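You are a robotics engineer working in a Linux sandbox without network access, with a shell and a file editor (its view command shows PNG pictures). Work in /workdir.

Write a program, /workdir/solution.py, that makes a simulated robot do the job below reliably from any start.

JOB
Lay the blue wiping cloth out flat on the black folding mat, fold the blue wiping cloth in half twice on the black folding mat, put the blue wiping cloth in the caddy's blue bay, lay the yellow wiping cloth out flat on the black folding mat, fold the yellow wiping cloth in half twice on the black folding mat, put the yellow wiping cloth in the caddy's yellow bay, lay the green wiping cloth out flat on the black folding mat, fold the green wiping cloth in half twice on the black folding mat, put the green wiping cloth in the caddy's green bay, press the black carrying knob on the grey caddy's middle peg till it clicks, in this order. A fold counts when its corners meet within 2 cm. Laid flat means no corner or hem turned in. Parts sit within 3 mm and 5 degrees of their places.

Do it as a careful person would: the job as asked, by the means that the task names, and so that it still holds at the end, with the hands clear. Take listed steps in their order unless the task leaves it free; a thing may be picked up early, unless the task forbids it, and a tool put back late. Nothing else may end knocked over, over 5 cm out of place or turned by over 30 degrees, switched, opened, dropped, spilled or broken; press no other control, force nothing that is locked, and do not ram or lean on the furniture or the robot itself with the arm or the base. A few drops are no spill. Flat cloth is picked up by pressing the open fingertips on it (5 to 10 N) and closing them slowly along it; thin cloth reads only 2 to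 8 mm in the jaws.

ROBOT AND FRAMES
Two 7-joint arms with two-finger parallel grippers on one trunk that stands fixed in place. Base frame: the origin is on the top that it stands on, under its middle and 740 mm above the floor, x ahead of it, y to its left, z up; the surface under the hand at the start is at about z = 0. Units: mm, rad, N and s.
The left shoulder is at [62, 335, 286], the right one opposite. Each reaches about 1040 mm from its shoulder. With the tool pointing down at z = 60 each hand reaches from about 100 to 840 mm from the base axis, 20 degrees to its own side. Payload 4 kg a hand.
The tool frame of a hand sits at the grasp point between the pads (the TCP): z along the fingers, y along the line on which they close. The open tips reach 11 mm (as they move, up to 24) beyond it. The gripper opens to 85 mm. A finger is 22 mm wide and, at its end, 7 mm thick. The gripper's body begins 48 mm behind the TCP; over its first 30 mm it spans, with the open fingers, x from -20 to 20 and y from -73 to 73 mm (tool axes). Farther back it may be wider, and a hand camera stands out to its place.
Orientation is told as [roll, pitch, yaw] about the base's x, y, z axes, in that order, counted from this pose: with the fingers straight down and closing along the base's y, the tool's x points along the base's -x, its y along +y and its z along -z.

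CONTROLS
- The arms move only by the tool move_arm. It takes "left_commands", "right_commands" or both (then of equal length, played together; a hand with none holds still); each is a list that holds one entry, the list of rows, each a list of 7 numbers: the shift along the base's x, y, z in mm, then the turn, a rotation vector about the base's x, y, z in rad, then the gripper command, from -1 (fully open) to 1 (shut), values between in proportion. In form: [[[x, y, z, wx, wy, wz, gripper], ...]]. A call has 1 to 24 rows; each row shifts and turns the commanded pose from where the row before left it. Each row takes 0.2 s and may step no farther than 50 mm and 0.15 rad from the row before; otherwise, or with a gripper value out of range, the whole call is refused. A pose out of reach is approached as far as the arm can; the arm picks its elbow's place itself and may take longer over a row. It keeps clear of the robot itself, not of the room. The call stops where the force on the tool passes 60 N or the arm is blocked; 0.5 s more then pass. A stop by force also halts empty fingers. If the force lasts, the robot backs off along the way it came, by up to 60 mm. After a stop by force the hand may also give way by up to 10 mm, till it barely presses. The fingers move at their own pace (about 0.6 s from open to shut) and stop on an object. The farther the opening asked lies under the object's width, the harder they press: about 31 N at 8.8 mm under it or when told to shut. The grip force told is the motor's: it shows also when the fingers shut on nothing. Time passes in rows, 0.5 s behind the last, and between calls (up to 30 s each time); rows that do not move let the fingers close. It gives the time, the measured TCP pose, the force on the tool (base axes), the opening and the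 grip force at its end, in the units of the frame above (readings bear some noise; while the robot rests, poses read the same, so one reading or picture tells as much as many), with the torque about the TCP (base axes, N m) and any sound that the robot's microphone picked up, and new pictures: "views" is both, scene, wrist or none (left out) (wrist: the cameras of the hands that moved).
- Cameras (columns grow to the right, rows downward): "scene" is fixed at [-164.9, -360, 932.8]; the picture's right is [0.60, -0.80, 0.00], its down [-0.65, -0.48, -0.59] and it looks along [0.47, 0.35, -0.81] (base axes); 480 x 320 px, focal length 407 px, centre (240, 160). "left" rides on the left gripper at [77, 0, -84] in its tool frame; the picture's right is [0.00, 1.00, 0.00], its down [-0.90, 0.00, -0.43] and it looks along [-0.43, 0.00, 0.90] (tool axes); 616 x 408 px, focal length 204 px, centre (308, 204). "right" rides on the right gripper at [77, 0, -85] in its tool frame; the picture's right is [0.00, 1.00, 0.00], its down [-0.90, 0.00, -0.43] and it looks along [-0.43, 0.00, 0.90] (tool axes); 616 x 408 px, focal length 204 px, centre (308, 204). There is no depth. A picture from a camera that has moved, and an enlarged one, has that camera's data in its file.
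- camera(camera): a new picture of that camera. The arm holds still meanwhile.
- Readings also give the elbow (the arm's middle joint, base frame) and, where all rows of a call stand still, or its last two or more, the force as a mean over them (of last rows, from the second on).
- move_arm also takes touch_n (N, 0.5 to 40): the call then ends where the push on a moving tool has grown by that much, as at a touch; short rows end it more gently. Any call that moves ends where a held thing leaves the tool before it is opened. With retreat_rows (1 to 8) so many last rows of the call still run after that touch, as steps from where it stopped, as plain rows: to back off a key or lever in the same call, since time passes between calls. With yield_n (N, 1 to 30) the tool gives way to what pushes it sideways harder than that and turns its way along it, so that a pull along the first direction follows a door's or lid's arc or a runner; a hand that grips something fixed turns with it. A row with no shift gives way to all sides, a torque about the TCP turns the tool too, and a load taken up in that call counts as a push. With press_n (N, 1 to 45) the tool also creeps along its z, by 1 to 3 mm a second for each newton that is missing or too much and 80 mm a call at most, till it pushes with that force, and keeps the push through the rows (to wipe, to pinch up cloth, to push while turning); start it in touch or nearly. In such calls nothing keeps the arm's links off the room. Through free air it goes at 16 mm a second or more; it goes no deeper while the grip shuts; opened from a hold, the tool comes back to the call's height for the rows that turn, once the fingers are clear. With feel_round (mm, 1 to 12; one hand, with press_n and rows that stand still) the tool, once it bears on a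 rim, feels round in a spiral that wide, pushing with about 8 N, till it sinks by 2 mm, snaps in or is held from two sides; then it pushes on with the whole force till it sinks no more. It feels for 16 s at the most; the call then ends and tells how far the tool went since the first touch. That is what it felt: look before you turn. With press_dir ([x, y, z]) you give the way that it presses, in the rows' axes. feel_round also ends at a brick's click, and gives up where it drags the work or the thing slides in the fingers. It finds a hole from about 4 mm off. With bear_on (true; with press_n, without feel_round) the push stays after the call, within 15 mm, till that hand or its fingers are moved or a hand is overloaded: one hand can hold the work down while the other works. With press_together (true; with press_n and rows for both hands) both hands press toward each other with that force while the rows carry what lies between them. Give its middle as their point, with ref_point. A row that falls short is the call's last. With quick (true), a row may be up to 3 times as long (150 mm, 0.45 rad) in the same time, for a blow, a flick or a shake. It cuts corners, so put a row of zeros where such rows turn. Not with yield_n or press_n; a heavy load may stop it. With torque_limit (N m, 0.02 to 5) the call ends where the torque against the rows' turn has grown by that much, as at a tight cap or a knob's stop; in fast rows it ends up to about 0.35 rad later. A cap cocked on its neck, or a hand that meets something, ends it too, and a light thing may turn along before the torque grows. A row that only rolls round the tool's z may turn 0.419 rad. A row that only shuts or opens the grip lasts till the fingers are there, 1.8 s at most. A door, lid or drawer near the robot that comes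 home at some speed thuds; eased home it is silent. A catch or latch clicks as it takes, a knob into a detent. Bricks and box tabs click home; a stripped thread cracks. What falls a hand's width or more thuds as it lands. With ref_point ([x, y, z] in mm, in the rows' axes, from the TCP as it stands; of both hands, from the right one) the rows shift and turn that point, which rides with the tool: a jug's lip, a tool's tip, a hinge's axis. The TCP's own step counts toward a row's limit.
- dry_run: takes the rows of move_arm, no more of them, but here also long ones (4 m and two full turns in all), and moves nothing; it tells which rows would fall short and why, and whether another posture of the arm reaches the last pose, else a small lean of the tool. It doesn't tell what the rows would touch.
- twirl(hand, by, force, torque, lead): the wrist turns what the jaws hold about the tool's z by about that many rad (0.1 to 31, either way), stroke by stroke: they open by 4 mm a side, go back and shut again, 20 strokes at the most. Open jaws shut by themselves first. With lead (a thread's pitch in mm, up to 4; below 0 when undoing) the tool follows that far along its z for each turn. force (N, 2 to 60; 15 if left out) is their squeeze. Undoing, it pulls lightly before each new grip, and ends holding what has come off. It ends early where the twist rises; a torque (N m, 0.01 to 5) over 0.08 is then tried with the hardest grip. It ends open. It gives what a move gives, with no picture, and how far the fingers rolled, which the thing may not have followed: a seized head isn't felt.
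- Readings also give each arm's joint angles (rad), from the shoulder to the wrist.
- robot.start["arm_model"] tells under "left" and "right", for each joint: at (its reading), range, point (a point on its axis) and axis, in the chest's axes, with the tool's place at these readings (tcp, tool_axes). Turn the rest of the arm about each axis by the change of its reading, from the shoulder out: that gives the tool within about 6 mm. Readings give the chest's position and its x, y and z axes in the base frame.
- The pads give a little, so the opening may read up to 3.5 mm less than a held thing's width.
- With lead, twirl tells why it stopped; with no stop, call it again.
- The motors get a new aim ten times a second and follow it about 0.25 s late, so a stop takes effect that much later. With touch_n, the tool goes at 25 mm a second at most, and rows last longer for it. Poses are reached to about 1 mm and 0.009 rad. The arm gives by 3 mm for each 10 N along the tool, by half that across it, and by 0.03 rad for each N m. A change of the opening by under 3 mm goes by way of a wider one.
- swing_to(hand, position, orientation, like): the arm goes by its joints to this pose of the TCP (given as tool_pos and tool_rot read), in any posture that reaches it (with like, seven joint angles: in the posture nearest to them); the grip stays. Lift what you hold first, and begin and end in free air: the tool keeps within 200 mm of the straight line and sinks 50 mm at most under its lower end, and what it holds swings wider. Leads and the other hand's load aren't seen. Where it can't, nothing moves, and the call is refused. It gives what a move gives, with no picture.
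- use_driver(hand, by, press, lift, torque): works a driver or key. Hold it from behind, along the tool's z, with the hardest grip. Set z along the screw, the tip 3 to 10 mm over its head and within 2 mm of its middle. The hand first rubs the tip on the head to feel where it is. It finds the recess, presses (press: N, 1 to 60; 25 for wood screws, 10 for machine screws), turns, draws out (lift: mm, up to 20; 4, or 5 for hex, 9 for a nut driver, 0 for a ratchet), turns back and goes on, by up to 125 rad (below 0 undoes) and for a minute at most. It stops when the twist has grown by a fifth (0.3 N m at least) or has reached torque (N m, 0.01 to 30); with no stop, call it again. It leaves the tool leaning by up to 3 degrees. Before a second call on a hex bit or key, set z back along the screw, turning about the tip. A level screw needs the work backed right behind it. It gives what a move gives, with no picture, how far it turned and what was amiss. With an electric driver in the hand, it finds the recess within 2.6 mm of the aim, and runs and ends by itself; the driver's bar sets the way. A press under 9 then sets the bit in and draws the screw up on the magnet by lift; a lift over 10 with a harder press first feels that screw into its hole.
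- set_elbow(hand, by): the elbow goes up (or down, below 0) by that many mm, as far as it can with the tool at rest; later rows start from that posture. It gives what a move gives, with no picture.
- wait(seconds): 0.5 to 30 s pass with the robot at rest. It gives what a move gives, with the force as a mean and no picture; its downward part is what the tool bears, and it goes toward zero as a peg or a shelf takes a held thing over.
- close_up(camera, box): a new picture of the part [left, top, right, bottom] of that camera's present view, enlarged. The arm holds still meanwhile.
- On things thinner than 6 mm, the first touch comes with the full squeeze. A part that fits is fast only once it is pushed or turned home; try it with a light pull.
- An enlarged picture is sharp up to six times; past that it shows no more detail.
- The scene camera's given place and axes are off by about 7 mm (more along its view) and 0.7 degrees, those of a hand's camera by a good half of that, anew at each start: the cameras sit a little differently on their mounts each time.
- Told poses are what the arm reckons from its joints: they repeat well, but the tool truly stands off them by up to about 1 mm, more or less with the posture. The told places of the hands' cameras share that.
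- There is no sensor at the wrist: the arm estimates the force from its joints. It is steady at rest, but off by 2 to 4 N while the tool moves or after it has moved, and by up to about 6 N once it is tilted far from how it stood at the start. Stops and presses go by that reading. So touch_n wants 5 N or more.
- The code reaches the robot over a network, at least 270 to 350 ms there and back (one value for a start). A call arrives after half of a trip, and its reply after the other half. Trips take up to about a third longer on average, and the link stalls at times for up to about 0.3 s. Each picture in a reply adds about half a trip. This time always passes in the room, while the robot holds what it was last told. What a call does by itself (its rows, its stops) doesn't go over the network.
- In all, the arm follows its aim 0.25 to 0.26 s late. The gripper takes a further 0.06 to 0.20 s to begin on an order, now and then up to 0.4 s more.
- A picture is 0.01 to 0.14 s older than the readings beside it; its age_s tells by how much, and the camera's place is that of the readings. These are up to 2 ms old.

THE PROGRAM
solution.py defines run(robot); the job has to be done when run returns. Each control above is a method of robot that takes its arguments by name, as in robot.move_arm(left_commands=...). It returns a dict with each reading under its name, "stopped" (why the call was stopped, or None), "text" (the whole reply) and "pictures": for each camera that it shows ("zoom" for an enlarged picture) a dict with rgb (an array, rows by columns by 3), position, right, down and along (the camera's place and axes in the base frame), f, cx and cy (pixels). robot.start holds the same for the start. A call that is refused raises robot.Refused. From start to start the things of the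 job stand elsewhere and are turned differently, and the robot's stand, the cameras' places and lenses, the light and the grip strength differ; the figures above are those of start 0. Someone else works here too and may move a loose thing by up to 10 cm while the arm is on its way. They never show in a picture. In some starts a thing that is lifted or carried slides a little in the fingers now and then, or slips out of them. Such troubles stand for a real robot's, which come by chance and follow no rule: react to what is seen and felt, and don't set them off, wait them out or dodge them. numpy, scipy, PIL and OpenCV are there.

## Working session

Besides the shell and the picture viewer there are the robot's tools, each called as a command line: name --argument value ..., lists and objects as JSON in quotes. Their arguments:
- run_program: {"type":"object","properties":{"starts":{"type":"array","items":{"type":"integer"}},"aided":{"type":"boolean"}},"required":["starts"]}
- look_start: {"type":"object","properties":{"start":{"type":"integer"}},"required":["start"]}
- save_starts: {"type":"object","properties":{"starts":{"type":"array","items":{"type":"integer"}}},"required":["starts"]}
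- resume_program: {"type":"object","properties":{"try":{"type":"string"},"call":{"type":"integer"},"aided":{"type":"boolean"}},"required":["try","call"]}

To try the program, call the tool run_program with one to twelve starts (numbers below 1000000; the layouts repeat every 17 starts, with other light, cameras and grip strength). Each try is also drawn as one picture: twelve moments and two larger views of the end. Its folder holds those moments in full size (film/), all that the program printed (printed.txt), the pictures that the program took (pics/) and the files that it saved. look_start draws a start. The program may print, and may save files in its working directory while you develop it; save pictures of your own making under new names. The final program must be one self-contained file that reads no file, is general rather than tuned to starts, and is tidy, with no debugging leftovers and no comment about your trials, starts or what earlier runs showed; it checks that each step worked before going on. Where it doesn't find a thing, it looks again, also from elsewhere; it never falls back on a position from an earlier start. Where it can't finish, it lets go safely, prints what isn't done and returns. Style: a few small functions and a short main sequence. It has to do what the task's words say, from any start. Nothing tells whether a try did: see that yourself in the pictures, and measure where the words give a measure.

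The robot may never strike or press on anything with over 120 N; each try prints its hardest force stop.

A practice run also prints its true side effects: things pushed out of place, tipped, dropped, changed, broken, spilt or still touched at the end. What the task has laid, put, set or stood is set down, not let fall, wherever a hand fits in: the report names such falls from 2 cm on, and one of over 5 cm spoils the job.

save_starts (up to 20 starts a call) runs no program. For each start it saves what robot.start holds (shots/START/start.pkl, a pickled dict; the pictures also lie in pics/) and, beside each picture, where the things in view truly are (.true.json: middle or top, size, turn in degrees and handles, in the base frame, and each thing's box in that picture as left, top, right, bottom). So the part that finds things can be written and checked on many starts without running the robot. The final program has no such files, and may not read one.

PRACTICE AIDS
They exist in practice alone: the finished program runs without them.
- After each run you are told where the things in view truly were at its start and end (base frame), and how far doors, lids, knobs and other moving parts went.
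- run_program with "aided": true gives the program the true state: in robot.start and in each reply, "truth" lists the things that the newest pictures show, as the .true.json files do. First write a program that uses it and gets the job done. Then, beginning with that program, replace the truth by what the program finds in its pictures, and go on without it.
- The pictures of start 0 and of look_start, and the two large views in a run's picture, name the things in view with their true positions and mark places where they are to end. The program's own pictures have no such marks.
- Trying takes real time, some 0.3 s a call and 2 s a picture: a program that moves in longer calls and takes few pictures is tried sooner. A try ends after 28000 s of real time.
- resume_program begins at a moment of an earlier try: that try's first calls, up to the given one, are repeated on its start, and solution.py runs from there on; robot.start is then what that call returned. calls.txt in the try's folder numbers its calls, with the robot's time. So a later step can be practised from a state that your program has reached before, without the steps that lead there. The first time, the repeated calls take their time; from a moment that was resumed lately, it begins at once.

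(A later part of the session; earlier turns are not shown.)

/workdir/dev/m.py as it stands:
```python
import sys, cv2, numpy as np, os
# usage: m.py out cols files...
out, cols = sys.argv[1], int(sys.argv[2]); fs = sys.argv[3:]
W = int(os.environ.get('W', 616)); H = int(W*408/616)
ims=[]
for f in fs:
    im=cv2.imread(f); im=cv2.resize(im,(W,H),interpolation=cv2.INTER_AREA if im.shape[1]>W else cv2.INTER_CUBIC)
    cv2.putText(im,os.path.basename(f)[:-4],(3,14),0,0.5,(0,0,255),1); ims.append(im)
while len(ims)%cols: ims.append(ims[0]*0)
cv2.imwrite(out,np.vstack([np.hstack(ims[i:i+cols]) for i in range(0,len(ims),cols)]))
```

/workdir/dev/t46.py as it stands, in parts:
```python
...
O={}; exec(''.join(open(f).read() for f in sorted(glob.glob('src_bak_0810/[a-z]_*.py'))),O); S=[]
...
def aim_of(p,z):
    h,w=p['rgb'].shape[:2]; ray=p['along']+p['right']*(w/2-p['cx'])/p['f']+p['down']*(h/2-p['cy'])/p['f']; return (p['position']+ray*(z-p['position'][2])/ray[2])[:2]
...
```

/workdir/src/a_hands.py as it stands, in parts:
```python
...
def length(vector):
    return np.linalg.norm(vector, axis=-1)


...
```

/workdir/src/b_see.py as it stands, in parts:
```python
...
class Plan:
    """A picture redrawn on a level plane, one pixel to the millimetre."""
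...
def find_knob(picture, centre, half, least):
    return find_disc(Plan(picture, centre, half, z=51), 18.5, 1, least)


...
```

```bash
cd /workdir && cat src/b_see.py; cat dev/proxy.py; cat dev/lint.py; ls runs/104_start74 | head -80
```

```text
# ---------------------------------------------------------------- seeing

class Plan:
    """A picture redrawn on a level plane, one pixel to the millimetre."""

    def __init__(self, picture, centre, half=260, z=4.0):
        self.picture, self.origin = picture, centre - half
        x, y = np.meshgrid(*(start + np.arange(2 * half) for start in self.origin))
        self.points = np.dstack([x, y])
        rays = np.dstack([x, y, np.full_like(x, z)]) - picture["position"]
        slopes = rays @ np.c_[picture["right"], picture["down"]] / np.maximum(rays @ picture["along"], 1)[..., None]
        pixels = (picture["f"] * slopes + (picture["cx"] - 0.5, picture["cy"] - 0.5)).astype(np.float32)
        above_fingers = slopes[..., 1] < 0.16
        self.seen = ((pixels >= 0) & (pixels <= picture["rgb"].shape[1::-1])).all(2) & above_fingers
        rgb = cv2.remap(np.float32(picture["rgb"]), pixels, None, cv2.INTER_LINEAR, borderMode=cv2.BORDER_REPLICATE)
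        rgb = cv2.GaussianBlur(rgb, (0, 0), 0.6)
        greys = rgb[self.seen & (np.ptp(rgb, axis=2) < 0.3 * rgb.max(2))]
        cast = np.median(greys / greys.mean(1, keepdims=True), axis=0) if len(greys) else 1.0
        self.rgb = np.float32(rgb / cast)
        self.hue, self.saturation, self.value = cv2.split(cv2.cvtColor(self.rgb, cv2.COLOR_RGB2HSV))

    def coloured(self, colour):
        low, high = HUES[colour]
        vivid = (self.saturation > 0.28) & (self.saturation * self.value > 14)
        return self.seen & vivid & (self.hue > low) & (self.hue < high)

    def dark(self):
        return self.seen & (self.value < 0.55 * np.percentile(self.value[self.seen], 75)) & (self.saturation < 0.3)

    def outlines(self, mask, least):
        """The outlines of the patches of at least that area, largest first, anticlockwise in 1 mm steps."""
        mask = cv2.morphologyEx(np.uint8(mask), cv2.MORPH_CLOSE, np.ones((3, 3), np.uint8))
        mask = cv2.morphologyEx(mask, cv2.MORPH_OPEN, np.ones((3, 3), np.uint8))
        found = cv2.findContours(mask, cv2.RETR_EXTERNAL, cv2.CHAIN_APPROX_NONE)[0]
        rings = []
        for contour in sorted(found, key=cv2.contourArea, reverse=True):
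            if cv2.contourArea(contour) > least:
                ring = gaussian_filter1d(contour[::-1, 0] + self.origin, 1.0, axis=0, mode="wrap")
                along = np.cumsum(length(ring - np.roll(ring, 1, 0)))
                rings.append(np.column_stack([np.interp(np.arange(along[-1]), along, part, period=along[-1])
                                              for part in ring.T]))
        return rings


class Box:
    """The smallest rectangle round some points; its first axis is the one nearest to x."""

    def __init__(self, points):
        angle = np.radians((cv2.minAreaRect(np.float32(points))[2] + 45) % 90 - 45)
        self.angle, self.axes = angle, np.array([heading(angle), across(heading(angle))])
        local = points @ self.axes.T
        self.centre, self.size = (local.min(0) + local.max(0)) / 2 @ self.axes, np.ptp(local, axis=0)
        self.filled = area(points) / self.size.prod()

    def holds(self, points, margin=0.0):
        return (abs((points - self.centre) @ self.axes.T) < self.size / 2 + margin).all(-1)


def area(ring):
    return cv2.contourArea(np.float32(ring))


def find_mat(picture, centre):
    plan = Plan(picture, centre, z=2)
    dark = cv2.morphologyEx(np.uint8(plan.dark()), cv2.MORPH_OPEN, np.ones((9, 9), np.uint8))
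    for ring in plan.outlines(dark, 25000):
        box = Box(cv2.convexHull(np.float32(ring))[:, 0])
        if SIDE + 20 < box.size.min() and box.size.max() < 420 and box.filled > 0.9:
            return box
    return None


def find_label(plan, colour):
    """The coloured square on the floor of a bay."""
    for ring in plan.outlines(plan.coloured(colour), 5000):
        box = Box(cv2.convexHull(np.float32(ring))[:, 0])
        if 100 < box.size.min() and box.size.max() < 125 and box.filled > 0.9:
            return box
    return None


def find_disc(plan, radius, polarity, least):
    """The middle of the best round edge that is lighter outside (polarity 1) or inside (-1)."""
    light = cv2.GaussianBlur(np.log(plan.rgb.mean(2) + 10), (0, 0), 0.7)
    slope = np.dstack(np.gradient(polarity * light)[::-1])
    steepness = length(slope) + 1e-9
    strength, score = plan.seen / (1 + (0.02 / steepness) ** 3), 0.0
    for way in map(heading, np.linspace(0, 2 * np.pi, 24, endpoint=False)):
        edge = strength * (slope @ way / steepness) ** 11
        score += cv2.warpAffine(edge, np.c_[np.eye(2), -radius * way], edge.shape) / 24
    score = cv2.GaussianBlur(score, (0, 0), 0.8)
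    dbg('disc', score.max())  #D
    if score.max() < least:
        return None
    best = plan.points[np.unravel_index(score.argmax(), score.shape)]
    near = length(plan.points - best) < 3
    return np.average(plan.points[near], axis=0, weights=np.maximum(score[near], 0) ** 4)


def find_knob(picture, centre, half, least):
    return find_disc(Plan(picture, centre, half, z=51), 18.5, 1, least)


def find_peg(picture, centre, half):
    return find_disc(Plan(picture, centre, half, z=WALL), 11.6, -1, 0.3)


def fit_line(points):
    middle = points.mean(0)
    way = np.linalg.svd(points - middle, full_matrices=False)[2][0]
    way *= np.sign(way @ (points[-1] - points[0]))
    return middle, way, abs(cross(points - middle, way)).max()


def meeting_point(ring, index, offsets):
    """Where the outline's stretches on both sides of a point would meet, their directions, and how bent they are."""
    (p, u, bent_p), (q, v, bent_q) = (fit_line(ring.take(index + side * offsets, 0, mode="wrap")) for side in (1, -1))
    return p + u * cross(q - p, v) / max(cross(u, v), 0.1), u, v, max(bent_p, bent_q)


class Corner:
    """A bend in a cloth's outline, and how much it looks like one of the cloth's own corners."""

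    def __init__(self, cloth, index, turns):
        ring = cloth.ring
        meeting, u, v, bent = meeting_point(ring, index, np.arange(3, 21))
        blunt, angle = length(ring - meeting).min(), np.degrees(np.arccos(np.clip(u @ v, -1, 1)))
        self.index, self.point = index, meeting if blunt < 4 else ring[index]
        runs = [9 + np.argmax(np.r_[abs(turns.take(index + side * np.arange(9, 240), mode="wrap")) > 0.42, True])
                for side in (1, -1)]
        doubt = (min(abs(angle - 87) / 14, 2.0 if angle < 87 else 5.0) + max(blunt - 2, 0) / 3 + bent
                 + 8 * cloth.roughness(ring[index], 42) + 40 / (min(runs) + 20))
        self.trust = 1 / (1 + np.exp(doubt - 3))
        ideal, u, v, _ = meeting_point(ring, index, np.arange(45, 100))
        self.inward, near = unit(u + v), ring.take(index + np.arange(-60, 61), 0, mode="wrap")
        depths = (near - ideal) @ self.inward
        self.missing = depths.min()
        self.sharp = 68 < angle < 112 and blunt < 4 and self.missing < 11
        front = near[depths < self.missing + 7].mean(0)
        self.front = self.point if self.sharp else front - ((front - ideal) @ self.inward - self.missing) * self.inward
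        self.ideal = self.point if self.sharp else ideal
        self.feat = [angle, blunt, self.missing, length(ideal - self.point)]  #D


class Cloth:
    """A cloth as seen from above."""

    def __init__(self, plan, ring):
        self.ring, self.box, self.spread = ring, Box(ring), area(ring) / SIDE ** 2
        mask = cv2.fillPoly(np.zeros(plan.seen.shape, np.uint8), [np.int32(np.round(ring - plan.origin))], 1)
        self.centre = plan.points[mask > 0].mean(0)
        self.whole = plan.seen[cv2.dilate(mask, np.ones((5, 5))) > 0].all()
        weight, inner = np.float32(cv2.erode(mask, np.ones((3, 3)))), cv2.erode(mask, np.ones((7, 7))) > 0
        fine, coarse = (cv2.GaussianBlur(np.log(plan.rgb + 15) * weight[..., None], (0, 0), blur)[inner]
                        / cv2.GaussianBlur(weight, (0, 0), blur)[inner][:, None] for blur in (1.2, 4))
        self.creases = np.c_[plan.points[inner], abs(fine - coarse).max(1)]
        self.slopes = np.dstack(np.gradient(cv2.GaussianBlur(np.log(plan.value + 15), (0, 0), 0.8))[::-1])[inner]
        before, after = ring - np.roll(ring, 8, 0), np.roll(ring, -8, 0) - ring
        turns = np.arctan2(cross(before, after), (before * after).sum(1))
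        self.corners = [Corner(self, i, turns) for i in np.flatnonzero(turns > 0.5)
                        if turns[i] >= turns.take(range(i - 9, i + 10), mode="wrap").max()]

    def farthest(self, way):
        return self.ring[(self.ring @ way).argmax()]

    def nearest(self, place):
        return self.ring[length(self.ring - place).argmin()]

    def roughness(self, place, radius):
        near = self.creases[length(self.creases[:, :2] - place) < radius, 2]
        return np.percentile(np.r_[near, 1.0], 95)

    def stagger(self, outward):
        """How far the top layer ends short of that corner, as the shade on the layers under it shows."""
        steps, axes = [], -np.sign(self.box.axes @ outward)[:, None] * self.box.axes
        for inward, along in (axes, axes[::-1]):
            end = (self.ring @ along).min()
            depth = self.creases[:, :2] @ inward - (self.ring[self.ring @ along < end + 30] @ inward).min()
            run = self.creases[:, :2] @ along - end - 15
            rise = np.clip(self.slopes @ inward, -0.03, 0.03) * (0 < run) * (run < 45) / 45
            edges = [max(rise @ np.maximum(1 - abs(depth - start - slant * run), 0)
                         for slant in np.linspace(-0.2, 0.2, 17)) for start in range(30)]
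            steps.append(max(find_peaks(edges, height=0.009)[0], default=0))
        dbg('STAGGER', steps)  #D
        return length(steps)

    def shows_flap(self, corner):
        return self.roughness(corner.front, max(corner.missing, 14) + 8) > 0.065

    def dent(self, corners):
        """The deepest dent in the hems between these corners, as (depth, point, inward)."""
        dents = []
        for first, last in zip(corners, corners[1:] + corners[:1]):
            hem = np.roll(self.ring, -first.index, 0)[4:(last.index - first.index) % len(self.ring) - 3]
            inward = across(unit(last.point - first.point))
            for reach in (18, 30):
                depths = (hem[reach:-reach] - (hem[:-2 * reach] + hem[2 * reach:]) / 2) @ inward
                dents.append((depths.max(), hem[reach + depths.argmax()], inward))
        return max(dents, key=lambda dent: dent[0])

    def square(self):
        """The four corners, anticlockwise, if the cloth lies nearly open."""
        if self.spread < 0.72 or len(self.corners) < 4:
            return None
        best = max(itertools.combinations(self.corners, 4), key=lambda four: area([one.point for one in four]))
        points = np.array([corner.point for corner in best])
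        sides = length(points - np.roll(points, 1, 0))
        return list(best) if 180 < sides.min() and sides.max() < 256 and area(points) > 0.85 * area(self.ring) else None

    def grip(self, index):
        """Where to pinch the edge at this point of the outline, and which way the edge runs there."""
        middle, way, _ = fit_line(self.ring.take(range(index - 11, index + 12), 0, mode="wrap"))
        return middle + 18 * across(way), way


# ---- dev logging
import pickle as _pk, time as _tm, re as _re, traceback as _tb
_LOG = open('log.txt', 'w'); _REC = []; _ST = dict(n=0, tag='', name='blue', truth={}, t=0)
def _f(v):
    if isinstance(v, (np.ndarray, list, tuple)) and len(v) and not isinstance(v[0], (str, dict)):
        try: return str(np.round(np.asarray(v, float), 2 if np.abs(v).max() < 8 else 0).tolist()).replace('.0,', ',').replace('.0]', ']').replace(' ', '')
        except Exception: return str(v)
    return f'{v:.2f}' if isinstance(v, (float, np.floating)) else str(v)
def dbg(*a): print('  ', *map(_f, a), file=_LOG, flush=True)
def tag(t, name=None):
    _ST['tag'] = t
    if name: _ST['name'] = name
def true(name):
    return next((t for n, t in _ST['truth'].items() if n.startswith(name)), None)
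def tr(label):
    t = true(_ST['name'])
    if t and 'own_corners' in t:
        c = np.array(t['own_corners']); sp = max(np.linalg.norm(a - b) for a in c[:, :2] for b in c[:, :2])
        dbg('TRUTH', _ST['name'], label, c, 'open', t['lies_open'], 'top', int(t['top_z']), 'spread', int(sp), 'c', t['centre'], 't', int(_ST['t']))
    elif t: dbg('TRUTH', label, {k: v for k, v in t.items() if k not in ('box', 'size', 'name')})
class _Proxy:
    def __init__(s, robot):
        s.r = robot; s.start = robot.start; s.Refused = robot.Refused; s.t0 = _tm.time()
        _ST['truth'].update({t['name']: t for t in robot.start.get('truth') or []})
    def __getattr__(s, name):
        def call(**kw):
            _ST['n'] += 1; n = _ST['n']
            try: r = getattr(s.r, name)(**kw)
            except s.r.Refused as e:
                print(f'#{n} {name} REFUSED', str(e)[:300], file=_LOG, flush=True); raise
            _ST['truth'].update({t['name']: t for t in r.get('truth') or []}); _ST['t'] = r.get('t', _ST['t'])
            r2 = dict(r); r2['pictures'] = {}
            for c, pic in (r.get('pictures') or {}).items():
                cv2.imwrite(f"c{n:03d}_{_ST['tag']}.jpg", pic['rgb'][:, :, ::-1], [1, 95]); r2['pictures'][c] = {k: v for k, v in pic.items() if k != 'rgb'}
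            _REC.append((n, _ST['tag'], r2))
            hs = [h for h in ('left', 'right') if h + '_commands' in kw or kw.get('hand') == h]
            line = f"#{n} [{_tm.time() - s.t0:.0f}] t={_ST['t']} {name[:5]} {_ST['tag']} " + ' '.join(
                f"{h[0]}={_f(r[h + '_tool_pos'])} y{r[h + '_tool_rot'][2]:.1f} F{_f([int(x) for x in r[h + '_contact_force']])} o={r[h + '_opening']}/{r[h + '_finger_force']} e{_f(r[h + '_elbow'][:2])}" for h in hs)
            print(line, file=_LOG)
            for l in r['text'].split('\n'):
                if l.strip() and not _re.match(r'(left|right)_|t:|chest|taken|.*joints allow|.*has an f|stops so far|hardest press|.*changed by as much', l): print('   TEXT', l[:260], file=_LOG)
            _LOG.flush()
            return r
        return call
_run = globals().get('_run', run)
def run(robot):
    global _RNG
    _RNG = np.random.default_rng(int(abs(sum(robot.start['left_tool_pos']) * 10 + sum(robot.start['right_tool_pos']) * 1000)))
    try: _run(_Proxy(robot))
    except TimeoutError: pass
    except Exception:
        dbg('EXC', _tb.format_exc()); print(_tb.format_exc()[-400:])
    finally: _pk.dump(_REC, open('log.pkl', 'wb'))
import ast,builtins,symtable,re
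s=open('/workdir/solution.py').read(); T=ast.parse(s)
F={n.name:n for n in T.body if isinstance(n,ast.FunctionDef)}; M={}
for c in T.body:
    if isinstance(c,ast.ClassDef):
        for n in c.body:
            if isinstance(n,ast.FunctionDef): M[c.name if n.name=='__init__' else n.name]=n
for c in ast.walk(T):
    if not isinstance(c,ast.Call) or any(isinstance(a,ast.Starred) for a in c.args): continue
    nm=getattr(c.func,'id',None); f,k=F.get(nm),0
    if not f: f,k=M.get(nm or (getattr(c.func,'attr',None) if getattr(getattr(c.func,'value',0),'id','') not in('np','cv2') else 0)),1
    if f and not f.args.vararg:
        n=len(c.args)+k; names=[a.arg for a in f.args.args]; kw=[x.arg for x in c.keywords]
        need=names[n:len(names)-len(f.args.defaults)]
        if n>len(names) or set(need)-set(kw) or (not f.args.kwarg and set(kw)-set(names[n:])): print('LINT args',f.name,c.lineno)
top=symtable.symtable(s,'s','exec'); G={x.get_name() for x in top.get_symbols() if x.is_assigned() or x.is_imported()}|set(dir(builtins))|{'_RNG'}
def walk(t):
    for x in t.get_symbols():
        if x.is_global() and x.is_referenced() and x.get_name() not in G: print('LINT name',x.get_name(),t.get_name())
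    for c in t.get_children(): walk(c)
walk(top)
for k in set(re.findall(r"V\['(\w+)'\]",s)):
    if not re.search(rf"V\['{k}'\](, V\['\w+'\])* ?=[^=]|[( ]{k}=",s): print('LINT V',k)
c004_mat.jpg
c006_mat.jpg
c008_mat.jpg
c010_mat.jpg
c012_mat.jpg
c014_mat.jpg
c018_caddy.jpg
c021_caddy.jpg
c024_caddy.jpg
c026_caddy.jpg
c028_blue_see.jpg
c045_blue_see.jpg
c060_blue_see.jpg
c075_blue_see.jpg
c085_blue_see.jpg
c098_blue_fold.jpg
c106_corner.jpg
c114_corner.jpg
c117_corner.jpg
c122_bay.jpg
c124_bay.jpg
c126_bay.jpg
c128_blue_fold.jpg
c135_corner.jpg
c149_blue_bay.jpg
c151_yellow_see.jpg
c158_yellow_see.jpg
c168_yellow_see.jpg
c185_yellow_see.jpg
c195_yellow_see.jpg
c209_yellow_see.jpg
c219_yellow_see.jpg
c228_yellow_see.jpg
c245_yellow_see.jpg
c255_yellow_see.jpg
c264_yellow_see.jpg
c274_yellow_see.jpg
c282_yellow_see.jpg
c298_yellow_see.jpg
c309_yellow_see.jpg
c311_yellow_see.jpg
c325_yellow_see.jpg
c335_yellow_see.jpg
c337_yellow_see.jpg
c350_yellow_see.jpg
c365_yellow_see.jpg
c375_yellow_see.jpg
c390_yellow_back.jpg
c392_yellow_see.jpg
c401_yellow_see.jpg
c414_yellow_fold.jpg
c422_corner.jpg
c430_corner.jpg
c433_corner.jpg
c437_yellow_back.jpg
c439_yellow_see.jpg
c448_yellow_see.jpg
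c465_yellow_see.jpg
c475_yellow_see.jpg
c490_yellow_see.jpg
c499_yellow_see.jpg
c507_yellow_see.jpg
c517_yellow_see.jpg
c534_yellow_see.jpg
c544_yellow_see.jpg
c560_yellow_see.jpg
c570_yellow_see.jpg
c587_yellow_see.jpg
c597_yellow_see.jpg
calls.txt
film
film.png
log.pkl
log.txt
pics
printed.txt
solution.py
```

```bash
cd /workdir && W=300 python3 dev/m.py v/a.png 4 runs/104_start74/c{151,158,168,185,195,209,219,228,245,255,264,274}_yellow_see.jpg; grep -n "ACT\|FAILED\|TRUTH yellow see" runs/104_start74/log.txt | sed -n 8,50p | cut -c1-170; grep -n "^#15[0-9]" runs/104_start74/log.txt | cut -c1-120
```

```text
225:   ACT draw
234:   TRUTH yellow see [[245,-179,3],[367,-231,3],[435,-80,22],[317,44,7]] open 0.60 top 30 spread 279 c [345,-92,9] t 455
235:   ACT clear
248:   TRUTH yellow see [[235,-170,3],[318,-283,1],[264,-296,8],[434,-166,3]] open 0.37 top 40 spread 214 c [329,-197,13] t 486
250:   ACT lift
272:   TRUTH yellow see [[243,28,3],[271,-207,17],[461,-203,3],[488,28,12]] open 0.90 top 43 spread 319 c [367,-88,8] t 538
274:   ACT clear
288:   TRUTH yellow see [[289,25,3],[227,-211,3],[292,-275,7],[479,-129,8]] open 0.71 top 39 spread 300 c [335,-137,9] t 562
290:   ACT lift
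309:   TRUTH yellow see [[470,32,3],[245,21,3],[259,-219,24],[486,-206,5]] open 0.96 top 24 spread 331 c [369,-93,4] t 603
311:   ACT smooth 0
322:   TRUTH yellow see [[494,26,3],[250,32,3],[243,-209,14],[480,-216,5]] open 0.99 top 14 spread 343 c [366,-91,3] t 629
324:   ACT clear
336:   TRUTH yellow see [[411,-124,3],[282,-327,1],[381,-427,1],[445,-357,1]] open 0.56 top 33 spread 304 c [396,-293,7] t 652
338:   ACT lift
359:   TRUTH yellow see [[248,23,3],[235,-212,3],[444,-200,3],[475,21,3]] open 0.92 top 28 spread 334 c [353,-98,6] t 703
361:   ACT clear
374:   TRUTH yellow see [[320,-238,3],[428,-333,1],[414,-428,5],[399,-309,1]] open 0.27 top 54 spread 211 c [358,-330,14] t 737
375:   ACT draw
386:   TRUTH yellow see [[413,11,3],[394,-131,3],[357,-161,3],[436,-16,3]] open 0.30 top 35 spread 180 c [372,-47,12] t 757
387:   ACT clear
400:   TRUTH yellow see [[382,-165,3],[387,-347,1],[379,-388,14],[354,-306,3]] open 0.27 top 46 spread 223 c [366,-279,15] t 786
401:   ACT draw
411:   TRUTH yellow see [[357,49,3],[362,-159,3],[343,-223,12],[419,-91,3]] open 0.39 top 41 spread 272 c [357,-79,11] t 808
413:   ACT lift
434:   TRUTH yellow see [[317,81,1],[294,-76,3],[273,-180,12],[421,-19,3]] open 0.43 top 25 spread 264 c [304,-30,8] t 848
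435:   ACT clear
452:   TRUTH yellow see [[311,-10,3],[313,-194,3],[284,-304,6],[445,-137,3]] open 0.49 top 35 spread 295 c [322,-148,8] t 886
454:   ACT lift
472:   TRUTH yellow see [[245,29,3],[303,-189,7],[467,-202,16],[481,26,3]] open 0.77 top 31 spread 320 c [374,-81,8] t 941
473:   ACT clear
488:   TRUTH yellow see [[355,-94,3],[260,-313,1],[382,-424,3],[472,-265,1]] open 0.63 top 21 spread 331 c [374,-264,7] t 977
490:   ACT lift
507:   TRUTH yellow see [[248,32,3],[250,-206,3],[462,-194,25],[473,27,4]] open 0.87 top 39 spread 322 c [354,-87,7] t 1018
510:   ACT lift
530:   TRUTH yellow see [[242,34,3],[272,-208,19],[467,-191,13],[475,30,3]] open 0.84 top 32 spread 318 c [368,-79,8] t 1070
532:   ACT clear
546:   TRUTH yellow see [[308,-3,3],[214,-227,3],[341,-327,1],[421,-162,6]] open 0.61 top 39 spread 325 c [331,-172,10] t 1096
548:   ACT lift
565:   FAILED the yellow cloth would not lie flat
571:   TRUTH yellow see [[250,37,3],[247,-205,3],[470,-194,17],[474,31,3]] open 0.89 top 28 spread 327 c [354,-85,6] t 1161
573:   ACT smooth 0
583:   TRUTH yellow see [[244,44,3],[233,-197,3],[471,-194,13],[482,40,3]] open 0.95 top 26 spread 343 c [358,-80,5] t 1176
222:#150 [708] t=440.2 move_ yellow_see r=[344,-91,331] y-2.8 F[1,0,0] o=23.5/0.1 e[133,-315]
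223:#151 [708] t=440.2 close yellow_see 
226:#152 [710] t=442.5 move_  r=[329,-288,113] y-3.1 F[0,0,-2] o=43.9/0.1 e[176,-343]
227:#153 [712] t=444.2 move_  r=[330,-288,27] y3.1 F[1,0,0] o=43.9/0.1 e[278,-315]
228:#154 [720] t=447.2 move_  r=[329,-287,25] y3.1 F[0,0,7] o=1.9/28.4 e[280,-311]
230:#155 [735] t=451.4 move_  r=[400,12,33] y3.1 F[0,0,0] o=1.9/27.2 e[285,-146]
231:#156 [740] t=454.2 move_  r=[400,11,136] y3.1 F[0,0,-1] o=43.9/0.1 e[247,-187]
232:#157 [741] t=455.8 move_ yellow_see r=[343,-86,330] y-3.1 F[0,1,0] o=43.9/0.1 e[120,-299]
233:#158 [742] t=455.8 close yellow_see 
236:#159 [748] t=464.5 swing  r=[484,-290,174] y-1.2 F[0,0,0] o=43.9/0.0 e[236,-346]
```

View /workdir/v/a.png

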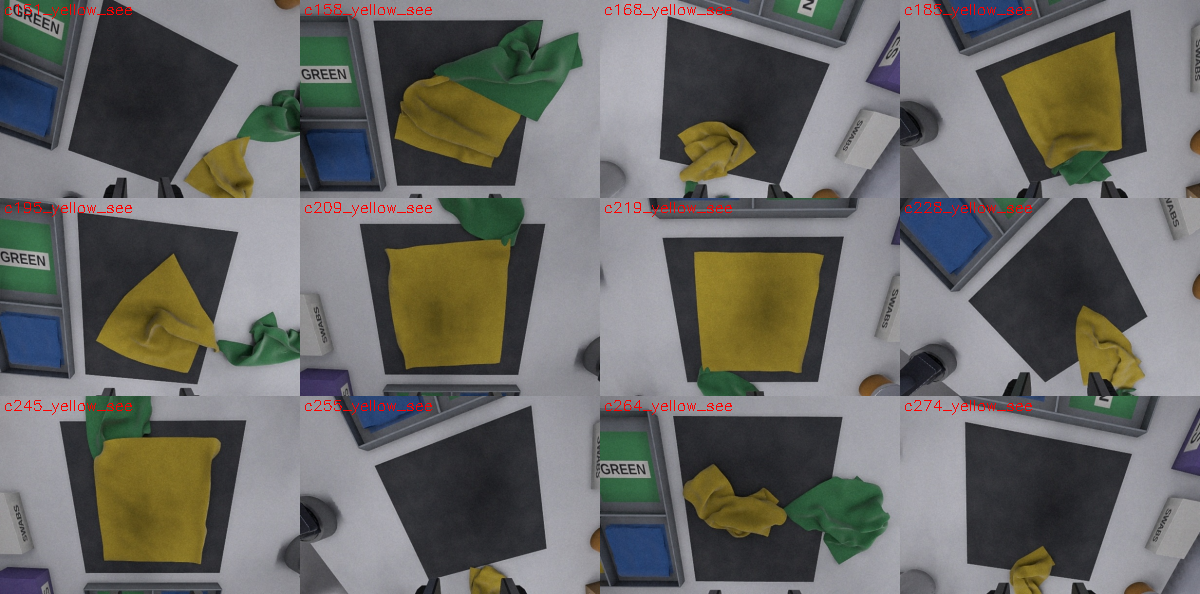

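```bash
cd /workdir && cat dev/t46.py; for c in runs/104_start*/log.txt; do grep -h "STOWED\|ACT stow" $c | paste - - ; done | cut -c1-110 | sort | head -40; grep -h -A1 "KNOB" runs/104_start6[678]/log.txt | cut -c1-200
```

```text
exec(open('dev/lib.py').read())
O={}; exec(''.join(open(f).read() for f in sorted(glob.glob('src_bak_0810/[a-z]_*.py'))),O); S=[]
def dbg(*a): S.append(a[1])
O['dbg']=lambda *a:None
def aim_of(p,z):
    h,w=p['rgb'].shape[:2]; ray=p['along']+p['right']*(w/2-p['cx'])/p['f']+p['down']*(h/2-p['cy'])/p['f']; return (p['position']+ray*(z-p['position'][2])/ray[2])[:2]
R=[]
for d,n,near,p,c,_ in pickle.load(open('v/knobs.pkl','rb')):
    if near and length(aim_of(p,51)-c)<45:
        a,b=find_knob(p,c,55,.43),O['find_knob'](p,c,55)
        if a is None or b is None: print(d,n,a,b)
        else: R.append((*(a-b),S[-1]))
print(len(R),np.round(np.percentile(R,[0,5,50,95,100],axis=0),2))
R=[]
for pat in('09','10'):
  for d,n,t,p,T,r in pics(pat,'^(caddy|peg)$'):
    if p['position'][2]<300:
        c=np.array(T['grey caddy']['centre'][:2],float); a,b=find_peg(p,c,45),O['find_peg'](p,c,45)
        if a is None or b is None or length(a-b)>1: print(d,n,t,a,b,S[-1])
        else: R.append((*(a-b),S[-1]))
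print(len(R),np.round(np.percentile(R,[0,5,50,95,100],axis=0),2))
   ACT stow x	   ACT stow x
   ACT stow x	   STOWED [126,124] 0.96 [-4,1] 1.00 0.04
   ACT stow x	   STOWED [126,125] 0.96 [-3.93,-1.03] 1.00 0.02
   ACT stow x	   STOWED [127,127] 0.96 [-6.5,-0.5] 1.00 0.02
   ACT stow x	   STOWED [128,123] 0.98 [-6,-3.5] 1.00 0.03
   ACT stow x	   STOWED [128,124] 0.98 [-6,-3] 1.00 0.02
   ACT stow x	   STOWED [128,127] 0.96 [-6,-3.5] 1.00 0.02
   ACT stow y	   STOWED [125,130] 0.97 [-2.5,6] 1.00 0.04
   ACT stow y	   STOWED [125,131] 0.97 [-2.5,6.5] 1.00 0.04
   ACT stow y	   STOWED [125,138] 0.95 [-1,8] 1.00 0.05
   ACT stow y	   STOWED [125,138] 0.95 [-3,9] 1.00 0.06
   ACT stow y	   STOWED [126,131] 0.95 [0.58,6.01] 1.00 0.05
   ACT stow y	   STOWED [126,131] 0.96 [-3.2,4.17] 1.00 0.03
   ACT stow y	   STOWED [127,131] 0.98 [-4.5,6.5] 1.00 0.05
   ACT stow y	   STOWED [127,134] 0.95 [-1.96,6.61] 1.00 0.04
   ACT stow y	   STOWED [127,135] 0.96 [-1,8] 1.00 0.05
   ACT stow y	   STOWED [127,140] 0.95 [1,9] 1.00 0.06
   ACT stow y	   STOWED [128,130] 0.95 [-2.71,5.39] 1.00 0.02
   ACT stow y	   STOWED [128,136] 0.94 [4,7] 1.00 0.05
   ACT stow y	   STOWED [129,131] 0.96 [-3.04,6.04] 1.00 0.04
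   ACT stow y	   STOWED [130,131] 0.95 [-5,5.5] 1.00 0.04
   ACT stow y	   STOWED [130,134] 0.95 [-4.97,6] 1.00 0.06
   ACT stow y	   STOWED [130,140] 0.96 [-3,8] 1.00 0.07
   ACT stow y	   STOWED [130,148] 0.92 [-1,9] 0.98 0.06
   ACT stow y	   STOWED [131,130] 0.94 [-5.49,4] 1.00 0.04
   ACT stow y	   STOWED [132,131] 0.95 [-5,4.5] 1.00 0.07
   ACT stow y	   STOWED [132,133] 0.95 [-4,4.5] 1.00 0.05
   ACT stow y	   STOWED [133,135] 0.91 [-2.5,6.5] 1.00 0.08
   STOWED [128,124] 0.94 [2.1,-0.4] 1.00 0.02	
   KNOB [408,323]
   TRUTH knob {'centre': [409.0, 321.0, 29.0], 'yaw': 124.0, 'tilt': 0, 'foot_top_z': [4.0, 54.0]}
--
   KNOB [377,334]
   TRUTH knob {'centre': [377.0, 332.0, 29.0], 'yaw': 37.0, 'tilt': 0, 'foot_top_z': [4.0, 54.0]}
--
   KNOB [510,360]
   TRUTH knob {'centre': [510.0, 359.0, 29.0], 'yaw': -4.0, 'tilt': 1, 'foot_top_z': [4.0, 54.0]}
```

```bash
cd /workdir && cat > dev/t47.py <<'E'
exec(open('dev/t46.py').read().split('R=[]')[0])
R=[]
for d,n,near,p,c,_ in pickle.load(open('v/knobs.pkl','rb')):
    if near and length(aim_of(p,51)-c)<45:
        a,b=find_knob(p,c,55,.43),O['find_knob'](p,c,55)
        if a is not None and b is not None: R.append((length(a-b),d,n,p,c,a,b))
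R.sort(key=lambda r:-r[0]); print(len(R),[round(r[0],1) for r in R[:25]])
ims=[]
for e,d,n,p,c,a,b in R[:16:2]:
    pl=Plan(p,c,40,z=51); im=cv2.resize(np.uint8(np.clip(255*(pl.rgb/255)**.5,0,255))[:,:,::-1],None,fx=3,fy=3,interpolation=cv2.INTER_CUBIC).copy()
    for q,col in((a,(0,0,255)),(b,(0,255,0))): cv2.circle(im,tuple(int(v) for v in (q-pl.origin)*3+1),55,col,1)
    ims.append(im); print(d,n,c,np.round(a-b,1))
cv2.imwrite('v/a.png',np.vstack([np.hstack(ims[:4]),np.hstack(ims[4:])]))
E
python3 dev/t47.py
```

```text
145 [np.float64(9.5), np.float64(8.5), np.float64(7.2), np.float64(6.8), np.float64(5.7), np.float64(4.3), np.float64(4.3), np.float64(4.2), np.float64(4.1), np.float64(3.7), np.float64(3.2), np.float64(3.1), np.float64(3.0), np.float64(3.0), np.float64(2.9), np.float64(2.9), np.float64(2.7), np.float64(2.6), np.float64(2.5), np.float64(2.3), np.float64(2.2), np.float64(2.2), np.float64(2.2), np.float64(2.2), np.float64(2.2)]
091_start37 305 [442. 233.] [-4.1 -8.5]
102_start54 428 [442. 233.] [-1.4 -7.1]
102_start54 224 [442. 233.] [-0.3 -5.7]
102_start53 414 [403. 284.] [-0.8 -4.2]
089_start3 362 [442. 233.] [-1.1 -3.9]
104_start70 341 [403. 284.] [-0.6 -3.2]
102_start53 286 [403. 284.] [-0.7 -2.9]
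104_start66 383 [409. 321.] [-0.1 -2.9]
```

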